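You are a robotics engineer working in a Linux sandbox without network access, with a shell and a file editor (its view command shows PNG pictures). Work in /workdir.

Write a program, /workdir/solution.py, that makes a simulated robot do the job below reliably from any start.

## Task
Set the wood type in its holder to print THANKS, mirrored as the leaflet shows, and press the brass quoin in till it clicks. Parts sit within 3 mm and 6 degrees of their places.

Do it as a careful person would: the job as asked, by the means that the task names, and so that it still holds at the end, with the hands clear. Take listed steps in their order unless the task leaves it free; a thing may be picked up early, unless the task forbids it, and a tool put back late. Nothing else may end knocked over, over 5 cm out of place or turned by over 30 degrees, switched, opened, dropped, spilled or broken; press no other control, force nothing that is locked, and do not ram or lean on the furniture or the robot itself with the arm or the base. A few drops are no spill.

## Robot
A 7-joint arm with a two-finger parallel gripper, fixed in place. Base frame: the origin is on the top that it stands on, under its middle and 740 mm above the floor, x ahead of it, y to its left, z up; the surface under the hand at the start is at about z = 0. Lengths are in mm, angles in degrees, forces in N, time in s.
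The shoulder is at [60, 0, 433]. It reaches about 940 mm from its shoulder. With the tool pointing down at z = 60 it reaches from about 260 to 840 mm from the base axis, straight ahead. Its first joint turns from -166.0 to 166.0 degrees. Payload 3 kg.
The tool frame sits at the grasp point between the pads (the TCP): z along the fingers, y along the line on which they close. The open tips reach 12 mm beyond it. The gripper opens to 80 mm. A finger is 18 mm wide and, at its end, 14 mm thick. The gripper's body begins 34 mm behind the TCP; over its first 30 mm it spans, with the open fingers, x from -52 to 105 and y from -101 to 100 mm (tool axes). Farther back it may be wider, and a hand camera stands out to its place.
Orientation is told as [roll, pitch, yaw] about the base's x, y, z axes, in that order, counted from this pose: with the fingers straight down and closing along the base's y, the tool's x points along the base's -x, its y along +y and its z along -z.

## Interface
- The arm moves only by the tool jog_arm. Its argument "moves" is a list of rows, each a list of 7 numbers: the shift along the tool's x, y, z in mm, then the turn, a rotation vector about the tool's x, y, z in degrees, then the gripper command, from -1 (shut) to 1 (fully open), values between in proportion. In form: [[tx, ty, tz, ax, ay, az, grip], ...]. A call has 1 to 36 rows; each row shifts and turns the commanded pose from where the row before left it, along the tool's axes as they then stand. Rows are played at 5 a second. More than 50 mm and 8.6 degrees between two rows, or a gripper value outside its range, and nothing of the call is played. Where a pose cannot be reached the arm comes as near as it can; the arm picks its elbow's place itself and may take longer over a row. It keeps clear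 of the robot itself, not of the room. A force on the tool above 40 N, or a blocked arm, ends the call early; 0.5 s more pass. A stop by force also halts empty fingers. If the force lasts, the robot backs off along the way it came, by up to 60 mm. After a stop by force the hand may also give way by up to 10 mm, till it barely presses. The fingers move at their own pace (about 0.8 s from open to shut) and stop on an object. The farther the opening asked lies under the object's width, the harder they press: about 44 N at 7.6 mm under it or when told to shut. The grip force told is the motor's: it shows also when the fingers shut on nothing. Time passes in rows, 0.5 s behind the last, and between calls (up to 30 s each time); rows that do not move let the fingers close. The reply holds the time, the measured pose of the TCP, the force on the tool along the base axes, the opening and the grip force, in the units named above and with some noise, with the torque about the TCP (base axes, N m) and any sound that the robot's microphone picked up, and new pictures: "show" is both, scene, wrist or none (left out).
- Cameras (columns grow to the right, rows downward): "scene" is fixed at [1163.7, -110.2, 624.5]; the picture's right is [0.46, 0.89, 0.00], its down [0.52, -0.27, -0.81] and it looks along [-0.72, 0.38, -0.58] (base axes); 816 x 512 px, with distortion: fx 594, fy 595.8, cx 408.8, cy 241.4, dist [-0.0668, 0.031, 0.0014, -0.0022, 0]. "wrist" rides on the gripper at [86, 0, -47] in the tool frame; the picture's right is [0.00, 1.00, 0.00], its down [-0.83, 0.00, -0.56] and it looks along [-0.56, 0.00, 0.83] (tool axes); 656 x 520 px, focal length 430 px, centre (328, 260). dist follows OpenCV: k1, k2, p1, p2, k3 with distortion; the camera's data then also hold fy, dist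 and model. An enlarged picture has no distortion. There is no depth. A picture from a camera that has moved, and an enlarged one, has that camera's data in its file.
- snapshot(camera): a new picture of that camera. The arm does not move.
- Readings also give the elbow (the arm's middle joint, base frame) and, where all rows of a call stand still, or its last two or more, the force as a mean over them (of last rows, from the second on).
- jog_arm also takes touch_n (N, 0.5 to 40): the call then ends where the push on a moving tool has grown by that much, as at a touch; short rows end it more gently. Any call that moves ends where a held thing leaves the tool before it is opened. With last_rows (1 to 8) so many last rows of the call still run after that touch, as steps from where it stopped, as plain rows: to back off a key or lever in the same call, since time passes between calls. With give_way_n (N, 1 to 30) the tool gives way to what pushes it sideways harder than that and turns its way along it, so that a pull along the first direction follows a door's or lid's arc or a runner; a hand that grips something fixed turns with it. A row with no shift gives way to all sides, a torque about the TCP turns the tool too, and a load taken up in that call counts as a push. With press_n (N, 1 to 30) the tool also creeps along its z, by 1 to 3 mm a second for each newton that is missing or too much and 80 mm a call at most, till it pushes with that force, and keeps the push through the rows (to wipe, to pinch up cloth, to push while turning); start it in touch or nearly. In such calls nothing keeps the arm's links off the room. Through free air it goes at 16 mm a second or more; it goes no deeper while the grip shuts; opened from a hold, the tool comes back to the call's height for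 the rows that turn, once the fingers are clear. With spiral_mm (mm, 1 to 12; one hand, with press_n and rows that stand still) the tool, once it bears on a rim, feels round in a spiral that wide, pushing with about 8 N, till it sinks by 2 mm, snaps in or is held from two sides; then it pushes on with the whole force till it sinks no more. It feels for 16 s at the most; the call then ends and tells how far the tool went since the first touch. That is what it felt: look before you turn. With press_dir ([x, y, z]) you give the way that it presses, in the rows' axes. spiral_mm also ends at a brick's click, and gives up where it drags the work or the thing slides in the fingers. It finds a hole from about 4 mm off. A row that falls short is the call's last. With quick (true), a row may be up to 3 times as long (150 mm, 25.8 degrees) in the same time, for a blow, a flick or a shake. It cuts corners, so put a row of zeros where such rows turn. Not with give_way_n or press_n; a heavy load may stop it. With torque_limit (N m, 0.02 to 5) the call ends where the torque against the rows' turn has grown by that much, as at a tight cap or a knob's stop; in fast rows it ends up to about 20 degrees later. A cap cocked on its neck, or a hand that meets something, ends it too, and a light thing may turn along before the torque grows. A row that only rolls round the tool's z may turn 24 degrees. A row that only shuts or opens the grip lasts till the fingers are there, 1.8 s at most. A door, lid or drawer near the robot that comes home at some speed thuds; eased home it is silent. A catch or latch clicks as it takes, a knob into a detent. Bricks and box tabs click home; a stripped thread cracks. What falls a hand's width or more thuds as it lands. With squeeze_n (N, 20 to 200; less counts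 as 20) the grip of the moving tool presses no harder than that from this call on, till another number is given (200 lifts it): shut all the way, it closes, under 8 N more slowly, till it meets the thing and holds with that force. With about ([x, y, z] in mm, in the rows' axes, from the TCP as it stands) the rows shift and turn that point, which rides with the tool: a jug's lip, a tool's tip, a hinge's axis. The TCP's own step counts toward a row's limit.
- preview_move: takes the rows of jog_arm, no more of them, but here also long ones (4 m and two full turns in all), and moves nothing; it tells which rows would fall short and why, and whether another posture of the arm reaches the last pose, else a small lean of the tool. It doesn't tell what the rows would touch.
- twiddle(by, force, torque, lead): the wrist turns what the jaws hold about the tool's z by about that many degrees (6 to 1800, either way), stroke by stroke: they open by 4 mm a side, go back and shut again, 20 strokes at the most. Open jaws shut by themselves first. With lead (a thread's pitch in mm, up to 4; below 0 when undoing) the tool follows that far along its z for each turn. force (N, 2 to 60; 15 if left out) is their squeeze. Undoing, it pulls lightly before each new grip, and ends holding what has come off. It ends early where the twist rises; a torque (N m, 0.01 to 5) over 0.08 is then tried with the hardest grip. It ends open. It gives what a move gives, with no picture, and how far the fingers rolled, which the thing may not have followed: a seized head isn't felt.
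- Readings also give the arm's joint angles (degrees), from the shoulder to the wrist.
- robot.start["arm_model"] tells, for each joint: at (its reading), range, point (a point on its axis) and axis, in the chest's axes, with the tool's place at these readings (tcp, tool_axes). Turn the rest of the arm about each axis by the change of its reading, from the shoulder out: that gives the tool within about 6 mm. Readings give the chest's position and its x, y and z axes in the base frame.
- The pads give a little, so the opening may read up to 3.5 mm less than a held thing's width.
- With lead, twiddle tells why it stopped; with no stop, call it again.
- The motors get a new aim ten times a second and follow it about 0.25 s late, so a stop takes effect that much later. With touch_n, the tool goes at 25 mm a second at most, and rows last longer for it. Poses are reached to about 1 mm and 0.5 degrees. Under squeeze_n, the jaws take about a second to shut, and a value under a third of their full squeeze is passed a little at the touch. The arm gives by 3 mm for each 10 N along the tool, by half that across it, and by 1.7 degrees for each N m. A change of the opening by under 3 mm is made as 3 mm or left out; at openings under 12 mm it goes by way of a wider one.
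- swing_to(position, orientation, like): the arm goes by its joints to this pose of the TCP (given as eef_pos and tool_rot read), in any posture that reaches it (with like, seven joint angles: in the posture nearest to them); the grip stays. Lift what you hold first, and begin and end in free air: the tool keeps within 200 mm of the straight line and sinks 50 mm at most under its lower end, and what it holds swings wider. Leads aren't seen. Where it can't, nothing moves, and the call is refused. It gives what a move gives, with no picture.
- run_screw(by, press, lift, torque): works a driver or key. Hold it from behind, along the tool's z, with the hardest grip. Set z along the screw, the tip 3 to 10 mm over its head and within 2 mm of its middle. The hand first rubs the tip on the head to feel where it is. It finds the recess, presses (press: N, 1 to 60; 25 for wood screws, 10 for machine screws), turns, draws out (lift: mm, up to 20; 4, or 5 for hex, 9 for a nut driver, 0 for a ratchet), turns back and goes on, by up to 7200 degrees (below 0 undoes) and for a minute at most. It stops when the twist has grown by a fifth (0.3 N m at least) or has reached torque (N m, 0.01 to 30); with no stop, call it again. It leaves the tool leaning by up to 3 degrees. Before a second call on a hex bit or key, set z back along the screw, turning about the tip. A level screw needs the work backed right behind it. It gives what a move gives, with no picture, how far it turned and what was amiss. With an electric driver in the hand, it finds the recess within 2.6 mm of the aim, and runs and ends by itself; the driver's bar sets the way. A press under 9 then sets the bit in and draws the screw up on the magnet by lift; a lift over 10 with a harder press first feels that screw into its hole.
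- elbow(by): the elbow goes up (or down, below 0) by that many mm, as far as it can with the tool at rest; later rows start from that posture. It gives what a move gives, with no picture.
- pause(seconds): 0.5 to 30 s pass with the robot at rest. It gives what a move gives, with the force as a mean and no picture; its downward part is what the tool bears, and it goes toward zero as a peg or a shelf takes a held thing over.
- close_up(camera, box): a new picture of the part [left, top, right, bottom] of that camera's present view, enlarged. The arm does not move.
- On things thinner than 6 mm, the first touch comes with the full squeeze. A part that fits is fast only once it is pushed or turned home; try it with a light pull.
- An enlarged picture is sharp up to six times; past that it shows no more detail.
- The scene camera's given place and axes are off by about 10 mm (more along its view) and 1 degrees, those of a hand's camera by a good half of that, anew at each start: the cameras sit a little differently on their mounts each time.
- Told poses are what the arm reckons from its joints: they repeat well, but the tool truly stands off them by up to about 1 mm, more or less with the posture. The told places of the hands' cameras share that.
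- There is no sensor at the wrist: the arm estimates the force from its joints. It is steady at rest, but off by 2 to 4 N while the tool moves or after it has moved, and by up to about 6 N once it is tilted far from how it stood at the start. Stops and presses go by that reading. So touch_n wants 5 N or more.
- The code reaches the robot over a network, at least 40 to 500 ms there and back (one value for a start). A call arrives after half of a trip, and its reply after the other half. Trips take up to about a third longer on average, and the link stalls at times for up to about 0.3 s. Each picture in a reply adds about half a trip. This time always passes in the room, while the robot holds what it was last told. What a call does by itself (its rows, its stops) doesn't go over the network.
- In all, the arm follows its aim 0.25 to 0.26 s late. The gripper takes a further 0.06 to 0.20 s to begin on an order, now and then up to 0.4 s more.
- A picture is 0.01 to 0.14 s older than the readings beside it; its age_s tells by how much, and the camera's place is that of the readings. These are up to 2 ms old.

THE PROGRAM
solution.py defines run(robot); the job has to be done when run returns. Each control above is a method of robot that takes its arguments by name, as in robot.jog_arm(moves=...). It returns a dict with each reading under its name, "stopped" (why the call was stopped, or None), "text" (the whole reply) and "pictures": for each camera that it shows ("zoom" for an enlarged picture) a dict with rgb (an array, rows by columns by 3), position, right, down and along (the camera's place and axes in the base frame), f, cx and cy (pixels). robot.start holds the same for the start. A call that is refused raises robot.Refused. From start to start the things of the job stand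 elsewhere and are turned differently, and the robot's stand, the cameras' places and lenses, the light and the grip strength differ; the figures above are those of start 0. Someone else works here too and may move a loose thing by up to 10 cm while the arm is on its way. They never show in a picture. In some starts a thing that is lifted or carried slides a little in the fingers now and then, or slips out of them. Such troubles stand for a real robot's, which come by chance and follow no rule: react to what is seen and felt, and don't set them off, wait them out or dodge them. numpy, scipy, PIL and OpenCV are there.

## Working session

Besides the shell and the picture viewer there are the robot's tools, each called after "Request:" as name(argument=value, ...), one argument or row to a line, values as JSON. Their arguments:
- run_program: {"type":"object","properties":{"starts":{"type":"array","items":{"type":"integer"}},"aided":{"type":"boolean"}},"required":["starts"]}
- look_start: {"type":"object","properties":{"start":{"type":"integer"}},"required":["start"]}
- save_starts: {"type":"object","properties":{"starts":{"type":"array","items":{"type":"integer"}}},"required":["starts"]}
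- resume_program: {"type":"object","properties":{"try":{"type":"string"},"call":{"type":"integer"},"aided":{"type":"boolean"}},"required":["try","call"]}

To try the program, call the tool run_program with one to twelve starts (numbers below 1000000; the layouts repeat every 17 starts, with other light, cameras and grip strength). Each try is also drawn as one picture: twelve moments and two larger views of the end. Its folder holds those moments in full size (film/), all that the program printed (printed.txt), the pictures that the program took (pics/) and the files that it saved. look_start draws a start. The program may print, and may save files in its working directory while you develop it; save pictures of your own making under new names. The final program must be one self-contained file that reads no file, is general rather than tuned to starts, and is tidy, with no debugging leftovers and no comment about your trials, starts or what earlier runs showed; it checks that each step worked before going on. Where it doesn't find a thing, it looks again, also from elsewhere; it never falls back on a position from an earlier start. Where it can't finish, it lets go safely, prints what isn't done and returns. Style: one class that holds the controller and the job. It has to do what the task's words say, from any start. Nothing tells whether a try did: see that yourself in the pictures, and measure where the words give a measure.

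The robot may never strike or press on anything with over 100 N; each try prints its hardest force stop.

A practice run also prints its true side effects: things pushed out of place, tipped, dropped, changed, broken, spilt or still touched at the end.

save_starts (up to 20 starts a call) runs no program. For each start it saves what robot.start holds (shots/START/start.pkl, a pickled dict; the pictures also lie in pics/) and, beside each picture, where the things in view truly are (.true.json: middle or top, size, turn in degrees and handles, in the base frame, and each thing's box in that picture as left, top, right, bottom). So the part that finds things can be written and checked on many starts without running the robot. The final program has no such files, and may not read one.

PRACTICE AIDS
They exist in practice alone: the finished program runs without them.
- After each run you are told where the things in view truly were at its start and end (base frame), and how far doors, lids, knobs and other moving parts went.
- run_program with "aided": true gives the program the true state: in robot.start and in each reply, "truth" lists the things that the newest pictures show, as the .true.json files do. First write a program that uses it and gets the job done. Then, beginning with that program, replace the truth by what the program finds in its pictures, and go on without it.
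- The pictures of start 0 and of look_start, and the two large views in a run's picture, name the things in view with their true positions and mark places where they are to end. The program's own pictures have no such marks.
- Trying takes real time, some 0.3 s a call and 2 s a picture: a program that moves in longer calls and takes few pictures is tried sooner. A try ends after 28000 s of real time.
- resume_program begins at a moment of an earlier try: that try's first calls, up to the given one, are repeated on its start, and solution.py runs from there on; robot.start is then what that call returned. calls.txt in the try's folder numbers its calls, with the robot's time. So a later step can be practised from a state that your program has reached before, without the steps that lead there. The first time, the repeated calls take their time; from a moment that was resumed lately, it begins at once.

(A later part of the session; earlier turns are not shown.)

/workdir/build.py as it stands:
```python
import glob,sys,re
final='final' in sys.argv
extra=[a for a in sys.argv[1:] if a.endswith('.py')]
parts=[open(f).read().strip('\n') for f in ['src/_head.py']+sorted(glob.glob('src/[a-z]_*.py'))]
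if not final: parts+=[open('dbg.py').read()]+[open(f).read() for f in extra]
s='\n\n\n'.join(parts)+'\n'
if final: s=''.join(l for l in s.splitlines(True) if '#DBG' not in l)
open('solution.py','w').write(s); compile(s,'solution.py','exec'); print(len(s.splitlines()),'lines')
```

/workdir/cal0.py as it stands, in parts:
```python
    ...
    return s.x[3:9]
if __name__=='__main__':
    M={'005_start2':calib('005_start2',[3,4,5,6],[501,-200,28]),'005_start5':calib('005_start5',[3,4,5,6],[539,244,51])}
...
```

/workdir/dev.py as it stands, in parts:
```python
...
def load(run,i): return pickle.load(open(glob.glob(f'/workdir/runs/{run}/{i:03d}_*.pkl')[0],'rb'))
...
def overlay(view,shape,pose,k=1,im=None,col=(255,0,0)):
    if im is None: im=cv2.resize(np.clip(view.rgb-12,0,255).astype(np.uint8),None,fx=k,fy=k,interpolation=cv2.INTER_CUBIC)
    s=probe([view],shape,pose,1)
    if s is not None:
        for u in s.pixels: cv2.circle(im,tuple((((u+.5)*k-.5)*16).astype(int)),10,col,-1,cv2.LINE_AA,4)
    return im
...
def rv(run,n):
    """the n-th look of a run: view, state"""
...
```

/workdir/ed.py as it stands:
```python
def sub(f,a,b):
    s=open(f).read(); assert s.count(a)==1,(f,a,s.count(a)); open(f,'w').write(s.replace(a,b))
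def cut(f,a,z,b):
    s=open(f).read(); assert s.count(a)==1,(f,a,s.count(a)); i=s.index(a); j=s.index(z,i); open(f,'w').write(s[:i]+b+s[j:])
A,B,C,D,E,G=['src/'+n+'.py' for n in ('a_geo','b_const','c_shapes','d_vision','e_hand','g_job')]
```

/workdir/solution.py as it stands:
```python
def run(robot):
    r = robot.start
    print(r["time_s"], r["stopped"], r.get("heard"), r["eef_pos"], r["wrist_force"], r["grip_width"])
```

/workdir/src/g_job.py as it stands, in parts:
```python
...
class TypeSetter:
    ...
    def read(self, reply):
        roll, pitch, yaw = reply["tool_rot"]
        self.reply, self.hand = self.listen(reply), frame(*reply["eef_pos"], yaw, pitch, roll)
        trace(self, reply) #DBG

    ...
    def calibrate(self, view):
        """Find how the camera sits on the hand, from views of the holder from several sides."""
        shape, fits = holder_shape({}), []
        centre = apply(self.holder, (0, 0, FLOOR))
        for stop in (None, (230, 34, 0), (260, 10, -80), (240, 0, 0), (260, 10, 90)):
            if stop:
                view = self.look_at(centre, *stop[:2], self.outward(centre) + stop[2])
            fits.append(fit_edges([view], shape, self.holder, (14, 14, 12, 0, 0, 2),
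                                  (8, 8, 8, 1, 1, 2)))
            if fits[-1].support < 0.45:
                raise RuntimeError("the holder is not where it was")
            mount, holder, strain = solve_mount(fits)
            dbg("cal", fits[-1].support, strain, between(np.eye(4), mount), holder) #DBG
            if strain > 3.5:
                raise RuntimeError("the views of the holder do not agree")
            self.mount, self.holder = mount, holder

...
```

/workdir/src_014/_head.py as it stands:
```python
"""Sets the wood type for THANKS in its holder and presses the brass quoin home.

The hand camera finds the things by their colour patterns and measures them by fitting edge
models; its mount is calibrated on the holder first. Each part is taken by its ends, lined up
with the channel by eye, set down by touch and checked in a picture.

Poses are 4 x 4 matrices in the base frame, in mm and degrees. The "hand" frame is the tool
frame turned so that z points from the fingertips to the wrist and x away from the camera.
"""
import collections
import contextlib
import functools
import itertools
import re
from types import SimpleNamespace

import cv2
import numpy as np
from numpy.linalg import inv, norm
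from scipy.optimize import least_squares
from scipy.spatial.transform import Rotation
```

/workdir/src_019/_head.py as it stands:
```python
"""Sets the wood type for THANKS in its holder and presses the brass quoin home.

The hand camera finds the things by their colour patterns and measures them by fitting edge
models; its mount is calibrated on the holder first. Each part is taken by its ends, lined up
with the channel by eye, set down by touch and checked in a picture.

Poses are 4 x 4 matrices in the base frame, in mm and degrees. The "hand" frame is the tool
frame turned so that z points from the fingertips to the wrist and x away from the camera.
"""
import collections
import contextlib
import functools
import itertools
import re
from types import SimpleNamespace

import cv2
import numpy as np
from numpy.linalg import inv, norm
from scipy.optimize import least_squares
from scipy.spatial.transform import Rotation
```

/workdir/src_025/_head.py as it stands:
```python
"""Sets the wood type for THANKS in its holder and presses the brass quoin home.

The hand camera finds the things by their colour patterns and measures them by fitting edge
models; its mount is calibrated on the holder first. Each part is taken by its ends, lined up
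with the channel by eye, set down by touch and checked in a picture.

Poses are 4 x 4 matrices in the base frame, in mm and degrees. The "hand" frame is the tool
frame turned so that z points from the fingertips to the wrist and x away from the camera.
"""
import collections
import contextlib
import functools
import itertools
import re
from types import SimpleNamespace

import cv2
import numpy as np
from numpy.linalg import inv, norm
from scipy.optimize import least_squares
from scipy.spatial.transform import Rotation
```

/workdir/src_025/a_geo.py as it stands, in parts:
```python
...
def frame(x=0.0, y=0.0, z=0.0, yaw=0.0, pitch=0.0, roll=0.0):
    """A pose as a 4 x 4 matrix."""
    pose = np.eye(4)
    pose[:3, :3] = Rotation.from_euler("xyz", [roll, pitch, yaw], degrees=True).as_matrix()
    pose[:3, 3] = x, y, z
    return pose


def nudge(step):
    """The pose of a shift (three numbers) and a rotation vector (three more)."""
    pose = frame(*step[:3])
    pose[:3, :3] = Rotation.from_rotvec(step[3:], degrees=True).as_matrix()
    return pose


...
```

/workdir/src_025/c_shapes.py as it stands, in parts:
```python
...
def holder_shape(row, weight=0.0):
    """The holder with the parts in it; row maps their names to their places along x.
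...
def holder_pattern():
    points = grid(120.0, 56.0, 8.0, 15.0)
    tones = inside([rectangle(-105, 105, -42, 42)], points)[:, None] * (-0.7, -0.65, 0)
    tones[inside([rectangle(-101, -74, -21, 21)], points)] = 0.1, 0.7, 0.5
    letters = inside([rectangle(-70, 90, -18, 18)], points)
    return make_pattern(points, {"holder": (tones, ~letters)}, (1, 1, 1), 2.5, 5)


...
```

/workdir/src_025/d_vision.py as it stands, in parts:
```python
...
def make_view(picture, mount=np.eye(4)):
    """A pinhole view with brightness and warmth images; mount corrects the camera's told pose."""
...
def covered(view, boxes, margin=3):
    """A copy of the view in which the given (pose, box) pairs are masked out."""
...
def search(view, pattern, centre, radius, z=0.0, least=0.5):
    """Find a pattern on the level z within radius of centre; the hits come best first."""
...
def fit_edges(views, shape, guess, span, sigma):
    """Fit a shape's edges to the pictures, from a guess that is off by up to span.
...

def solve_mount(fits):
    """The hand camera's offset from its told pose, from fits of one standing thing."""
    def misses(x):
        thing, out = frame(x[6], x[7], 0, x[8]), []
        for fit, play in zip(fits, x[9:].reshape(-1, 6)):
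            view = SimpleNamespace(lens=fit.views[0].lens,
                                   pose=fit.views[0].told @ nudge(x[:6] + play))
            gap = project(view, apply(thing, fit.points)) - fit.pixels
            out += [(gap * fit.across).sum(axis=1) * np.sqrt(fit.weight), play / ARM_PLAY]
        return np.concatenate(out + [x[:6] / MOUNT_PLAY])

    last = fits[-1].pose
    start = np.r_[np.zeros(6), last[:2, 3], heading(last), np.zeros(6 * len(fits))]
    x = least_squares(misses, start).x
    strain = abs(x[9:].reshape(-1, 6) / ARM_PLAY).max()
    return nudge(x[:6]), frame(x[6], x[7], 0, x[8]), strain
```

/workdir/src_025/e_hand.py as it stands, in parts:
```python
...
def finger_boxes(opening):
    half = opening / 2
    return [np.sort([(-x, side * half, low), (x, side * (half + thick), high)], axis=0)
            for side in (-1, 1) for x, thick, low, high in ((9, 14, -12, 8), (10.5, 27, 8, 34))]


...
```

Request:
resume_program(
  try="030_start5105",
  call=313,
)

```text
start 5105: the program ran to its end; ended at 409 s after 0 calls; force stops 1, the hardest at 40 N; side effects: wt quoin is still touched; picture: runs/034_start5105/film.png
truly, at the start (base frame, mm): iron type holder middle [539.0, 244.0, 11.0], turned 51.0 degrees; letter t block middle [691.0, 377.0, 18.0], turned -123.0 degrees; letter h block middle [377.0, 138.0, 18.0], turned -123.0 degrees; letter a block middle [757.0, 323.0, 18.0], turned -134.0 degrees; letter n block middle [805.0, 379.0, 18.0], turned -124.0 degrees; letter k block middle [445.0, 83.0, 18.0], turned -130.0 degrees; letter s block middle [322.0, 60.0, 18.0], turned -128.0 degrees; brass quoin middle [374.0, 81.0, 17.0], turned -125.0 degrees
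truly, at the end (base frame, mm): iron type holder middle [539.0, 244.0, 11.0], turned 51.0 degrees; letter t block middle [588.0, 304.0, 24.0], turned 51.0 degrees; letter h block middle [571.0, 284.0, 24.0], turned -129.0 degrees; letter a block middle [553.0, 261.0, 24.0], turned 51.0 degrees; letter n block middle [535.0, 239.0, 24.0], turned -129.0 degrees; letter k block middle [517.0, 218.0, 24.0], turned 51.0 degrees; letter s block middle [501.0, 198.0, 24.0], turned -129.0 degrees; brass quoin middle [487.0, 182.0, 23.0], turned -129.0 degrees; quoin tray middle [384.0, 75.0, 8.0], turned -125.0 degrees; letter y block middle [398.0, 15.0, 18.0], turned -122.0 degrees; wood type leaflet middle [715.0, 19.0, 133.0], turned -136.0 degrees; wood type tray middle [746.0, 377.0, 8.0], turned -128.0 degrees; letter e block middle [739.0, 433.0, 18.0], turned -131.0 degrees; roller handle middle [197.0, -142.0, 25.0], turned -135.0 degrees
408.6 stopped in row 8: the force on the tool passed its limit at 40 N (the readings are from after the stop); the commanded pose is now the measured one snap [483.9, 179.3, 45.6] [-1.2, -2.0, -1.1] 2.6
```

View /workdir/pics/m.png

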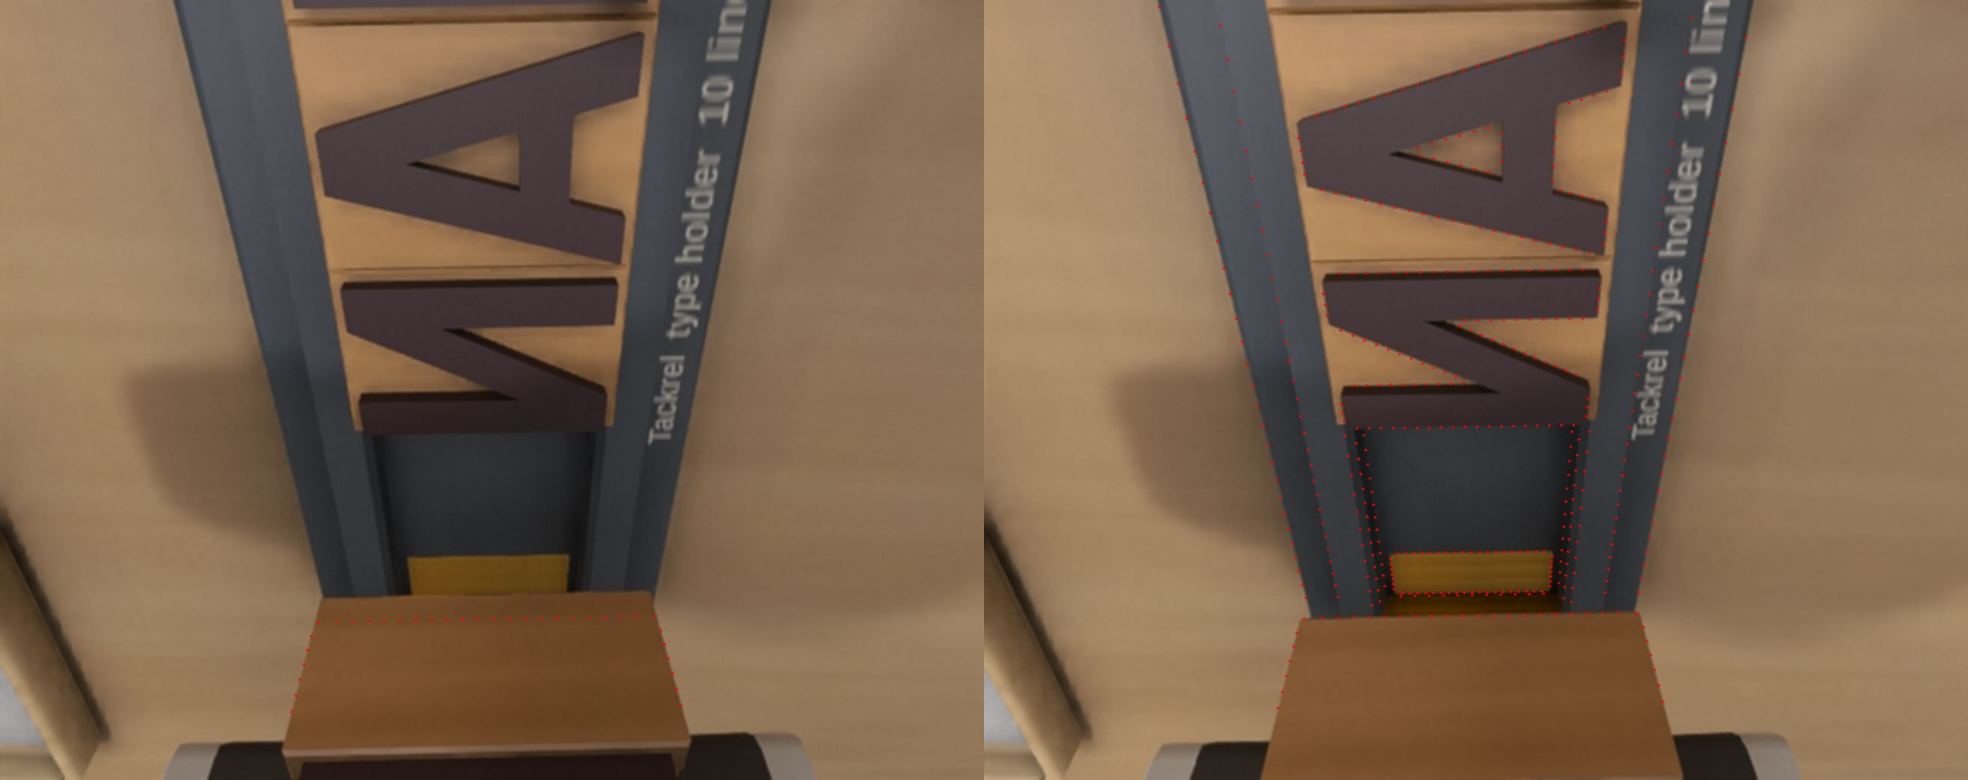

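```bash
cd /workdir; cp final_030.py solution.py; cat > t.py <<'EOF'
import glob,json,numpy as np
names=set()
for s in range(17):
    T={}
    for c in('scene','wrist'):
        for t in json.load(open(f'shots/{s}/pics/000_{c}.true.json'))['things']: T[t['name']]=t
    names|=set(T)
    extra=[t for n,t in T.items() if not any(k in n for k in('letter','quoin','holder','tray','leaflet'))]
    for e in extra:
        d={n:np.hypot(*(np.array(t['centre'])-e['centre'])[:2]).round() for n,t in T.items() if any(k in n for k in('letter','brass','holder'))}
        print(s,e['name'],e['centre'],e['size'],e['yaw'],e['foot_top_z'],sorted(d.items(),key=lambda x:x[1])[:1])
print(names)
EOF
python3 t.py; python3 -c "
import cv2,numpy as np
ims=[cv2.resize(cv2.imread(f'shots/{s}/pics/000_scene.png'),(490,307),interpolation=cv2.INTER_AREA) for s in range(16)]
cv2.imwrite('pics/m.png',np.vstack([np.hstack(ims[i:i+4]) for i in range(0,16,4)]))"
```

```text
{'wood type leaflet', 'letter y block', 'letter k block', 'quoin tray', 'letter a block', 'letter s block', 'letter h block', 'wood type tray', 'letter e block', 'brass quoin', 'iron type holder', 'letter n block', 'letter t block'}
```

View /workdir/pics/m.png

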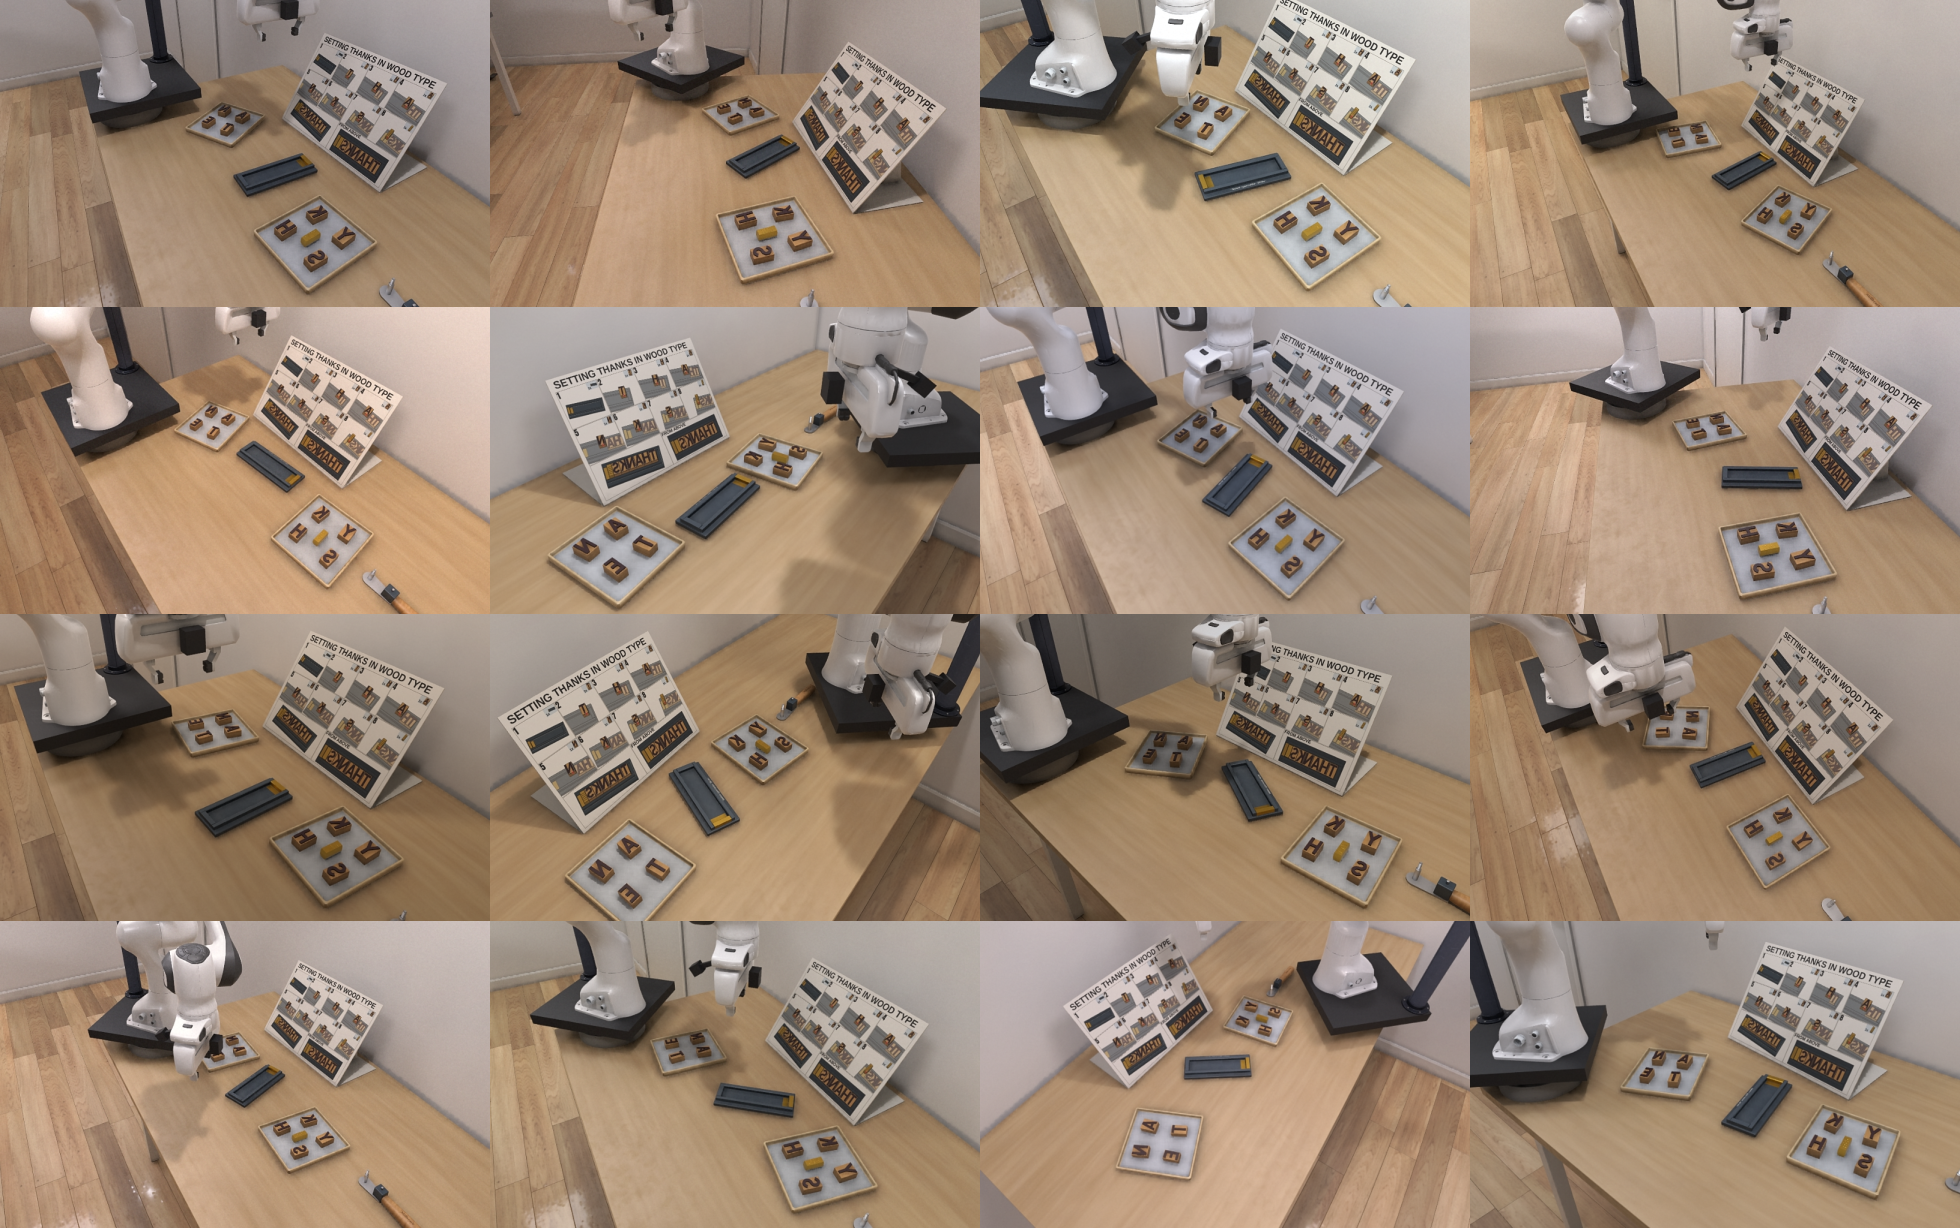

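```bash
cd /workdir; for d in runs/02[3-9]_start* runs/031*; do grep -h ' cal ' $d/log.txt | awk -v d=$d '{s=s" "$5; if($5>m)m=$5; if(u==""||$4<u)u=$4} END{print m, "minsup",u, d, s}'; done | sort -rn | head -8; head -40 runs/030_start5107/calls.txt | tr '\n' ';'; ls runs/030_start5107/pics | head -30
```

```text
3.20 minsup 0.71 runs/025_start306  0.10 0.39 0.33 2.44 3.20
2.96 minsup 0.78 runs/025_start322  0.12 0.23 0.53 2.21 2.96
2.32 minsup 0.72 runs/027_start408  0.16 0.34 0.77 1.79 2.32
2.31 minsup 0.67 runs/028_start415  0.06 0.74 1.03 1.83 2.31
1.98 minsup 0.82 runs/025_start313  0.06 0.68 0.85 1.69 1.98
1.80 minsup 0.70 runs/028_start419  0.02 0.63 1.07 1.80 1.67
1.80 minsup 0.68 runs/027_start409  0.04 1.19 1.67 1.71 1.80
1.28 minsup 0.70 runs/025_start308  0.05 0.68 1.10 1.23 1.28
1 1.3 s jog_arm;2 1.5 s snapshot;3 14.1 s preview_move;4 16.2 s jog_arm;5 17.4 s pause;6 17.6 s snapshot;7 18.8 s preview_move;8 21.3 s jog_arm;9 22.5 s pause;10 22.7 s snapshot;11 23.1 s preview_move;12 26.8 s jog_arm;13 28.0 s pause;14 28.2 s snapshot;15 28.7 s preview_move;16 32.0 s jog_arm;17 33.2 s pause;18 33.4 s snapshot;19 33.9 s preview_move;20 37.6 s jog_arm;21 38.7 s pause;22 39.1 s snapshot;23 41.3 s jog_arm;24 41.5 s snapshot;25 52.4 s preview_move;26 56.5 s jog_arm;27 57.7 s pause;28 57.9 s snapshot;29 59.0 s preview_move;30 61.5 s jog_arm;31 62.7 s pause;32 62.9 s snapshot;33 63.4 s preview_move;34 67.1 s jog_arm;35 68.2 s pause;36 68.4 s snapshot;37 69.1 s preview_move;38 72.6 s jog_arm;39 73.8 s pause;40 74.0 s snapshot;000_scene.json
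000_scene.png
000_wrist.json
000_wrist.png
002_scene.json
002_scene.png
007_wrist.json
007_wrist.png
012_wrist.json
012_wrist.png
017_wrist.json
017_wrist.png
022_wrist.json
022_wrist.png
027_wrist.json
027_wrist.png
029_scene.json
029_scene.png
035_wrist.json
035_wrist.png
039_wrist.json
039_wrist.png
045_wrist.json
045_wrist.png
050_wrist.json
050_wrist.png
055_wrist.json
055_wrist.png
060_wrist.json
060_wrist.png
```

```bash
cd /workdir; cat > t.py <<'EOF'
from dev import *
import sys
src=open('src/d_vision.py').read(); src=src[src.index('def solve_mount'):].replace('return nudge(x[:6]), frame(x[6], x[7], 0, x[8]), strain','return nudge(x[:6]), frame(x[6], x[7], 0, x[8]), strain, x'); exec(src)
ims=[]
for r in ('025_start306','025_start322','027_start408','028_start415'):
    ns=[int(l.split()[1][1:]) for l in open(f'runs/{r}/log.txt') if ' cal ' in l]
    fits=[];shape=holder_shape({})
    for n in ns:
        v,st=rv(r,n); f=fit_edges([v],shape,st.holder,(14,14,12,0,0,2),(8,8,8,1,1,2)); fits.append(f)
        if r in('025_start306','025_start322') and n>ns[0]: ims.append(cv2.resize(overlay(v,shape,f.pose,2),(492,390),interpolation=cv2.INTER_AREA))
    m,h,s,x=solve_mount(fits)
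    print(r,s,x[:9].round(2),[round(f.support,2) for f in fits]); print(x[9:].reshape(-1,6).round(2))
cv2.imwrite('pics/m.png',np.vstack([np.hstack(ims[:4]),np.hstack(ims[4:])])[...,::-1])
EOF
python3 t.py; cat runs/025_start306/pics/000_wrist.json | head -c 600
```

```text
025_start306 3.2114344771178924 [  0.21   1.95   8.14   0.45  -0.1    0.37 532.09 274.15 -90.32] [np.float64(0.7), np.float64(0.78), np.float64(0.9), np.float64(0.84), np.float64(0.79)]
[[-0.02 -0.07 -0.24  0.02 -0.    0.02]
 [-0.24 -0.24 -0.26  0.05 -0.06  0.03]
 [-0.42  0.06 -0.15 -0.02 -0.06 -0.02]
 [ 0.54  0.22  1.28 -0.03  0.07  0.  ]
 [ 0.14  0.03 -0.59 -0.01  0.05 -0.04]]
025_start322 2.9619146443735986 [  2.82   4.78  -7.4   -0.03  -0.22  -0.6  563.99 265.7  -87.39] [np.float64(0.78), np.float64(0.84), np.float64(0.93), np.float64(0.89), np.float64(0.92)]
[[-0.06 -0.14 -0.13  0.05 -0.02  0.03]
 [-0.45 -0.16 -0.42  0.03 -0.08  0.03]
 [-0.19  0.04 -0.35 -0.03 -0.03 -0.04]
 [ 0.44  0.17  1.18 -0.03  0.05  0.  ]
 [ 0.28  0.13 -0.33 -0.02  0.09 -0.04]]
027_start408 4.519873145609775 [ -7.26   3.08  -9.92   0.2    0.06  -1.4  533.77 274.86 -89.12] [np.float64(0.42), np.float64(0.8), np.float64(0.9), np.float64(0.83), np.float64(0.78)]
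[[ 0.74 -0.96  0.78  0.36  0.26  0.04]
 [-0.35  0.15 -0.63 -0.03 -0.1  -0.07]
 [-0.36  0.43 -0.12 -0.12 -0.1  -0.08]
 [ 0.2   0.27  0.74 -0.11 -0.01  0.18]
 [-0.29  0.12 -0.83 -0.09 -0.05 -0.09]]
028_start415 5.878290636373283 [   8.61    3.66   -4.54    1.     -1.54    1.05  596.29 -159.29 -151.07] [np.float64(0.58), np.float64(0.91), np.float64(0.92), np.float64(0.89), np.float64(0.85)]
[[-0.86 -1.22  0.21  0.47 -0.34  0.06]
 [ 0.02  0.22 -0.15 -0.09  0.09  0.13]
 [ 0.11  0.16 -0.42 -0.09  0.09 -0.09]
 [ 0.72  0.47  0.89 -0.14  0.06  0.03]
 [ 0.07  0.39 -0.56 -0.13  0.08 -0.11]]
{"position": [407.4, -40.2, 342.3], "right": [0.0026, 1.0, 0.0017], "down": [0.8279, -0.0032, 0.5609], "along": [0.5609, -0.0001, -0.8279], "f": 429.5, "cx": 328.0, "cy": 260.0, "age_s": 0.032}
```

View /workdir/pics/m.png

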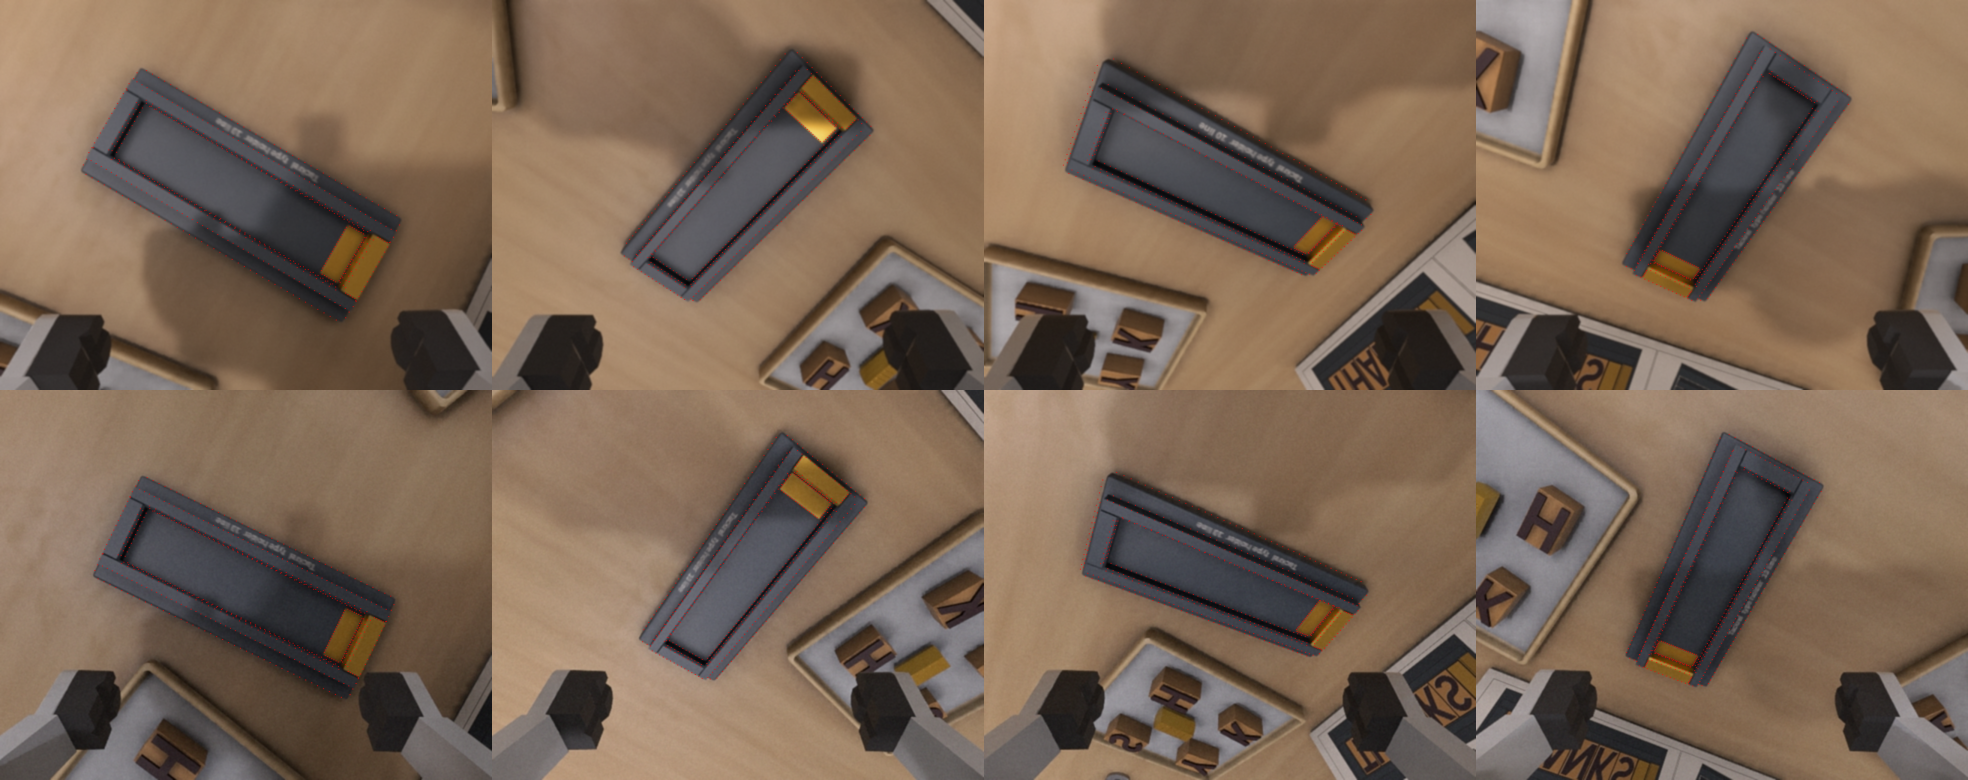

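```bash
cd /workdir; cat > t_cal.py <<'EOF'
from dev import *
import sys, multiprocessing as mp
src=open('src/d_vision.py').read(); src=src[src.index('def solve_mount'):].replace('return nudge(x[:6]), frame(x[6], x[7], 0, x[8]), strain','return nudge(x[:6]), frame(x[6], x[7], 0, x[8]), strain, x'); exec(src)
PAT=holder_pattern(); shape=holder_shape({})
def pic(f):
    j=json.load(open(f)); j['rgb']=cv2.imread(f[:-5]+'.png')[...,::-1]; return j
def view(j,mount):
    v=make_view(j,mount); hand=v.told@inv(CAMERA)
    return covered(v,[(hand,b) for b in finger_boxes(80)]+[(np.eye(4),PLATE)],60 if np.array_equal(mount,np.eye(4)) else 6)
def cal(js,centre):
    mount=np.eye(4); holder=search(view(js[0],mount),PAT,centre,150,0.0,0.55)[0].pose; fits=[]; ss=[]
    for j in js:
        fits.append(fit_edges([view(j,mount)],shape,holder,(14,14,12,0,0,2),(8,8,8,1,1,2)))
        mount,holder,s,x=solve_mount(fits); ss.append(round(s,1))
    f2=[fit_edges([view(j,mount)],shape,holder,(2,2,2,0,0,0),(1,1,1,.2,.2,.2)) for j in js]
    m2,h2,s2,x2=solve_mount(f2)
    return ss,x,[float(round(f.support,2)) for f in fits],s2,x2,[float(round(f.support,2)) for f in f2]
if __name__=='__main__':
    for ns in ((7,12,17,22,27),(35,39,45,50,55)):
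        ss,x,sup,s2,x2,sup2=cal([pic(f'runs/030_start5107/pics/{n:03d}_wrist.json') for n in ns],(597,-159))
        print(ss,x[:9].round(2),sup); print(x[9:].reshape(-1,6).round(2)); print(' refit',s2,x2[:9].round(2),sup2)
EOF
python3 t_cal.py
```

```text
[np.float64(0.0), np.float64(0.3), np.float64(0.5), np.float64(3.0), np.float64(4.0)] [  -3.11    1.29   -3.4     0.39    0.02   -1.02  596.02 -160.15 -149.05] [0.8, 0.89, 0.92, 0.86, 0.87]
[[ 0.   -0.01  0.08  0.01  0.   -0.  ]
 [-0.34 -0.28 -0.7   0.05 -0.05 -0.01]
 [-0.59 -0.01 -0.36 -0.01 -0.06 -0.  ]
 [ 0.6   0.37  1.59 -0.05  0.01 -0.02]
 [ 0.31 -0.06 -0.63  0.01  0.1   0.02]]
 refit 2.5369801210792957 [  -3.08    1.41   -3.63    0.4     0.     -0.68  596.28 -160.09 -149.4 ] [0.8, 0.89, 0.92, 0.86, 0.87]
[np.float64(0.0), np.float64(0.3), np.float64(0.5), np.float64(0.6), np.float64(0.6)] [  -3.19    1.85   -4.23    0.44    0.03    0.27  596.91 -159.94 -150.37] [0.79, 0.9, 0.93, 0.9, 0.9]
[[ 0.09  0.02  0.21 -0.01  0.03  0.01]
 [-0.08 -0.07 -0.1   0.   -0.01  0.02]
 [ 0.02 -0.09 -0.03  0.03 -0.03 -0.05]
 [-0.12  0.05  0.06 -0.    0.04  0.02]
 [ 0.07  0.1  -0.16 -0.02 -0.02  0.  ]]
 refit 0.5856073957743855 [  -3.24    1.86   -4.24    0.44    0.04    0.28  596.92 -159.96 -150.38] [0.8, 0.9, 0.93, 0.9, 0.9]
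```

```bash
cd /workdir; cat > t_cal2.py <<'EOF'
import os; os.environ['OMP_NUM_THREADS']=os.environ['OPENBLAS_NUM_THREADS']='1'
from t_cal import *
import time
cv2.setNumThreads(1)
def sets():
    out=[('030_start5107',[f'runs/030_start5107/pics/{n:03d}_wrist.json' for n in (7,12,17,22,27)],(597,-159))]
    for d in sorted(glob.glob('runs/02[3-9]_start*')+glob.glob('runs/031*')):
        if not os.path.exists(d+'/log.txt'): continue
        ns=[int(l.split()[1][1:]) for l in open(d+'/log.txt') if ' cal ' in l][:5]
        if len(ns)<5: continue
        fs=[]; allf=sorted(glob.glob(f'{d}/pics/*_wrist.json'))[:14]
        for n in ns:
            st=pickle.load(open(f'{d}/v{n:03d}.pkl','rb'))
            fs.append(next(f for f in allf if norm(np.array(json.load(open(f))['position'])-st['told'][:3,3])<.01))
        out.append((d[5:],fs,st['holder'][:2,3]))
    return out
def run(job):
    name,fs,centre=job; js=[pic(f) for f in fs]; res=[]
    h0=search(view(js[0],np.eye(4)),PAT,centre,150,0.0,0.55)[0].pose
    for variant in VARIANTS:
        mount=np.eye(4); holder=h0; fits=[]; t=time.time()
        for j in js:
            fits.append(variant(view(j,mount),holder))
            mount,holder,s,x=solve_mount(fits)
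        res.append((s,x[8],np.mean([f.support for f in fits]),time.time()-t))
    return name,res
def A(v,h): return fit_edges([v],shape,h,(14,14,12,0,0,2),(8,8,8,1,1,2))
def B(v,h): return max((fit_edges([v],shape,h,np.multiply((14,14,12,0,0,2),k),(8,8,8,1,1,2)) for k in (1,.25,0)),key=lambda f:f.support)
def C(v,h):
    f=A(v,h); return max([f]+[fit_edges([v],shape,p,(2,2,3,0,0,.5),(8,8,8,1,1,2)) for p in (f.pose,h)],key=lambda f:f.support)
VARIANTS=[A,B,C]
if __name__=='__main__':
    with mp.Pool(os.cpu_count()) as p: R=p.map(run,sets())
    for n,res in R:
        if max(r[0] for r in res)>1.3: print(n,' | '.join(f'{s:.1f} {y:.2f} {u:.3f}' for s,y,u,t in res))
    print(len(R),np.array([r for n,r in R]).mean(0)[:,[0,2,3]].round(3))
EOF
nproc; time python3 t_cal2.py
```

```text
2
030_start5107 4.0 -149.05 0.869 | 0.6 -150.38 0.879 | 0.6 -150.38 0.878
025_start306 3.2 -90.31 0.803 | 0.9 -90.75 0.808 | 0.9 -90.76 0.807
025_start313 2.0 -149.58 0.903 | 0.9 -150.20 0.918 | 2.0 -149.58 0.905
025_start322 3.0 -87.40 0.873 | 0.7 -87.87 0.880 | 0.7 -87.86 0.880
027_start408 2.1 -90.26 0.796 | 0.9 -90.78 0.803 | 0.8 -90.76 0.809
027_start409 1.8 -101.56 0.782 | 1.8 -101.55 0.782 | 1.6 -101.57 0.783
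028_start415 1.6 -149.71 0.854 | 0.4 -150.14 0.866 | 2.6 -149.36 0.864
028_start419 1.7 -94.85 0.814 | 1.7 -94.85 0.816 | 1.7 -94.86 0.816
39 [[1.094 0.867 1.449]
 [0.802 0.869 2.083]
 [0.883 0.869 2.295]]
real	2m13.033s
user	4m18.476s
sys	0m3.124s
```

```bash
cd /workdir; cat > x.py <<'EOF'
from ed import *
sub(G,'''            fits.append(fit_edges([view], shape, self.holder, (14, 14, 12, 0, 0, 2),
                                  (8, 8, 8, 1, 1, 2)))
''','''            # A wide search can settle on the rails' neighbouring edges; narrow ones check it.
            options = [fit_edges([view], shape, self.holder, part * np.array((14, 14, 12, 0, 0, 2)),
                                 (8, 8, 8, 1, 1, 2)) for part in (1, 0.25, 0)]
            fits.append(max(options, key=lambda fit: fit.support))
''')
EOF
python3 x.py; python3 build.py; awk 'length>100' solution.py | grep -v '#DBG' | head -3 | cut -c1-80
```

```text
1492 lines
    if isinstance(a,np.ndarray) and a.shape==(4,4): return f"<{a[0,3]:.1f} {a[1,
    known={'stopped','time_s','eef_pos','tool_rot','wrist_force','wrist_torque',
    _log.write(f"      . {r['time_s']} {r['eef_pos']} {r['tool_rot']} F{r['wrist
```

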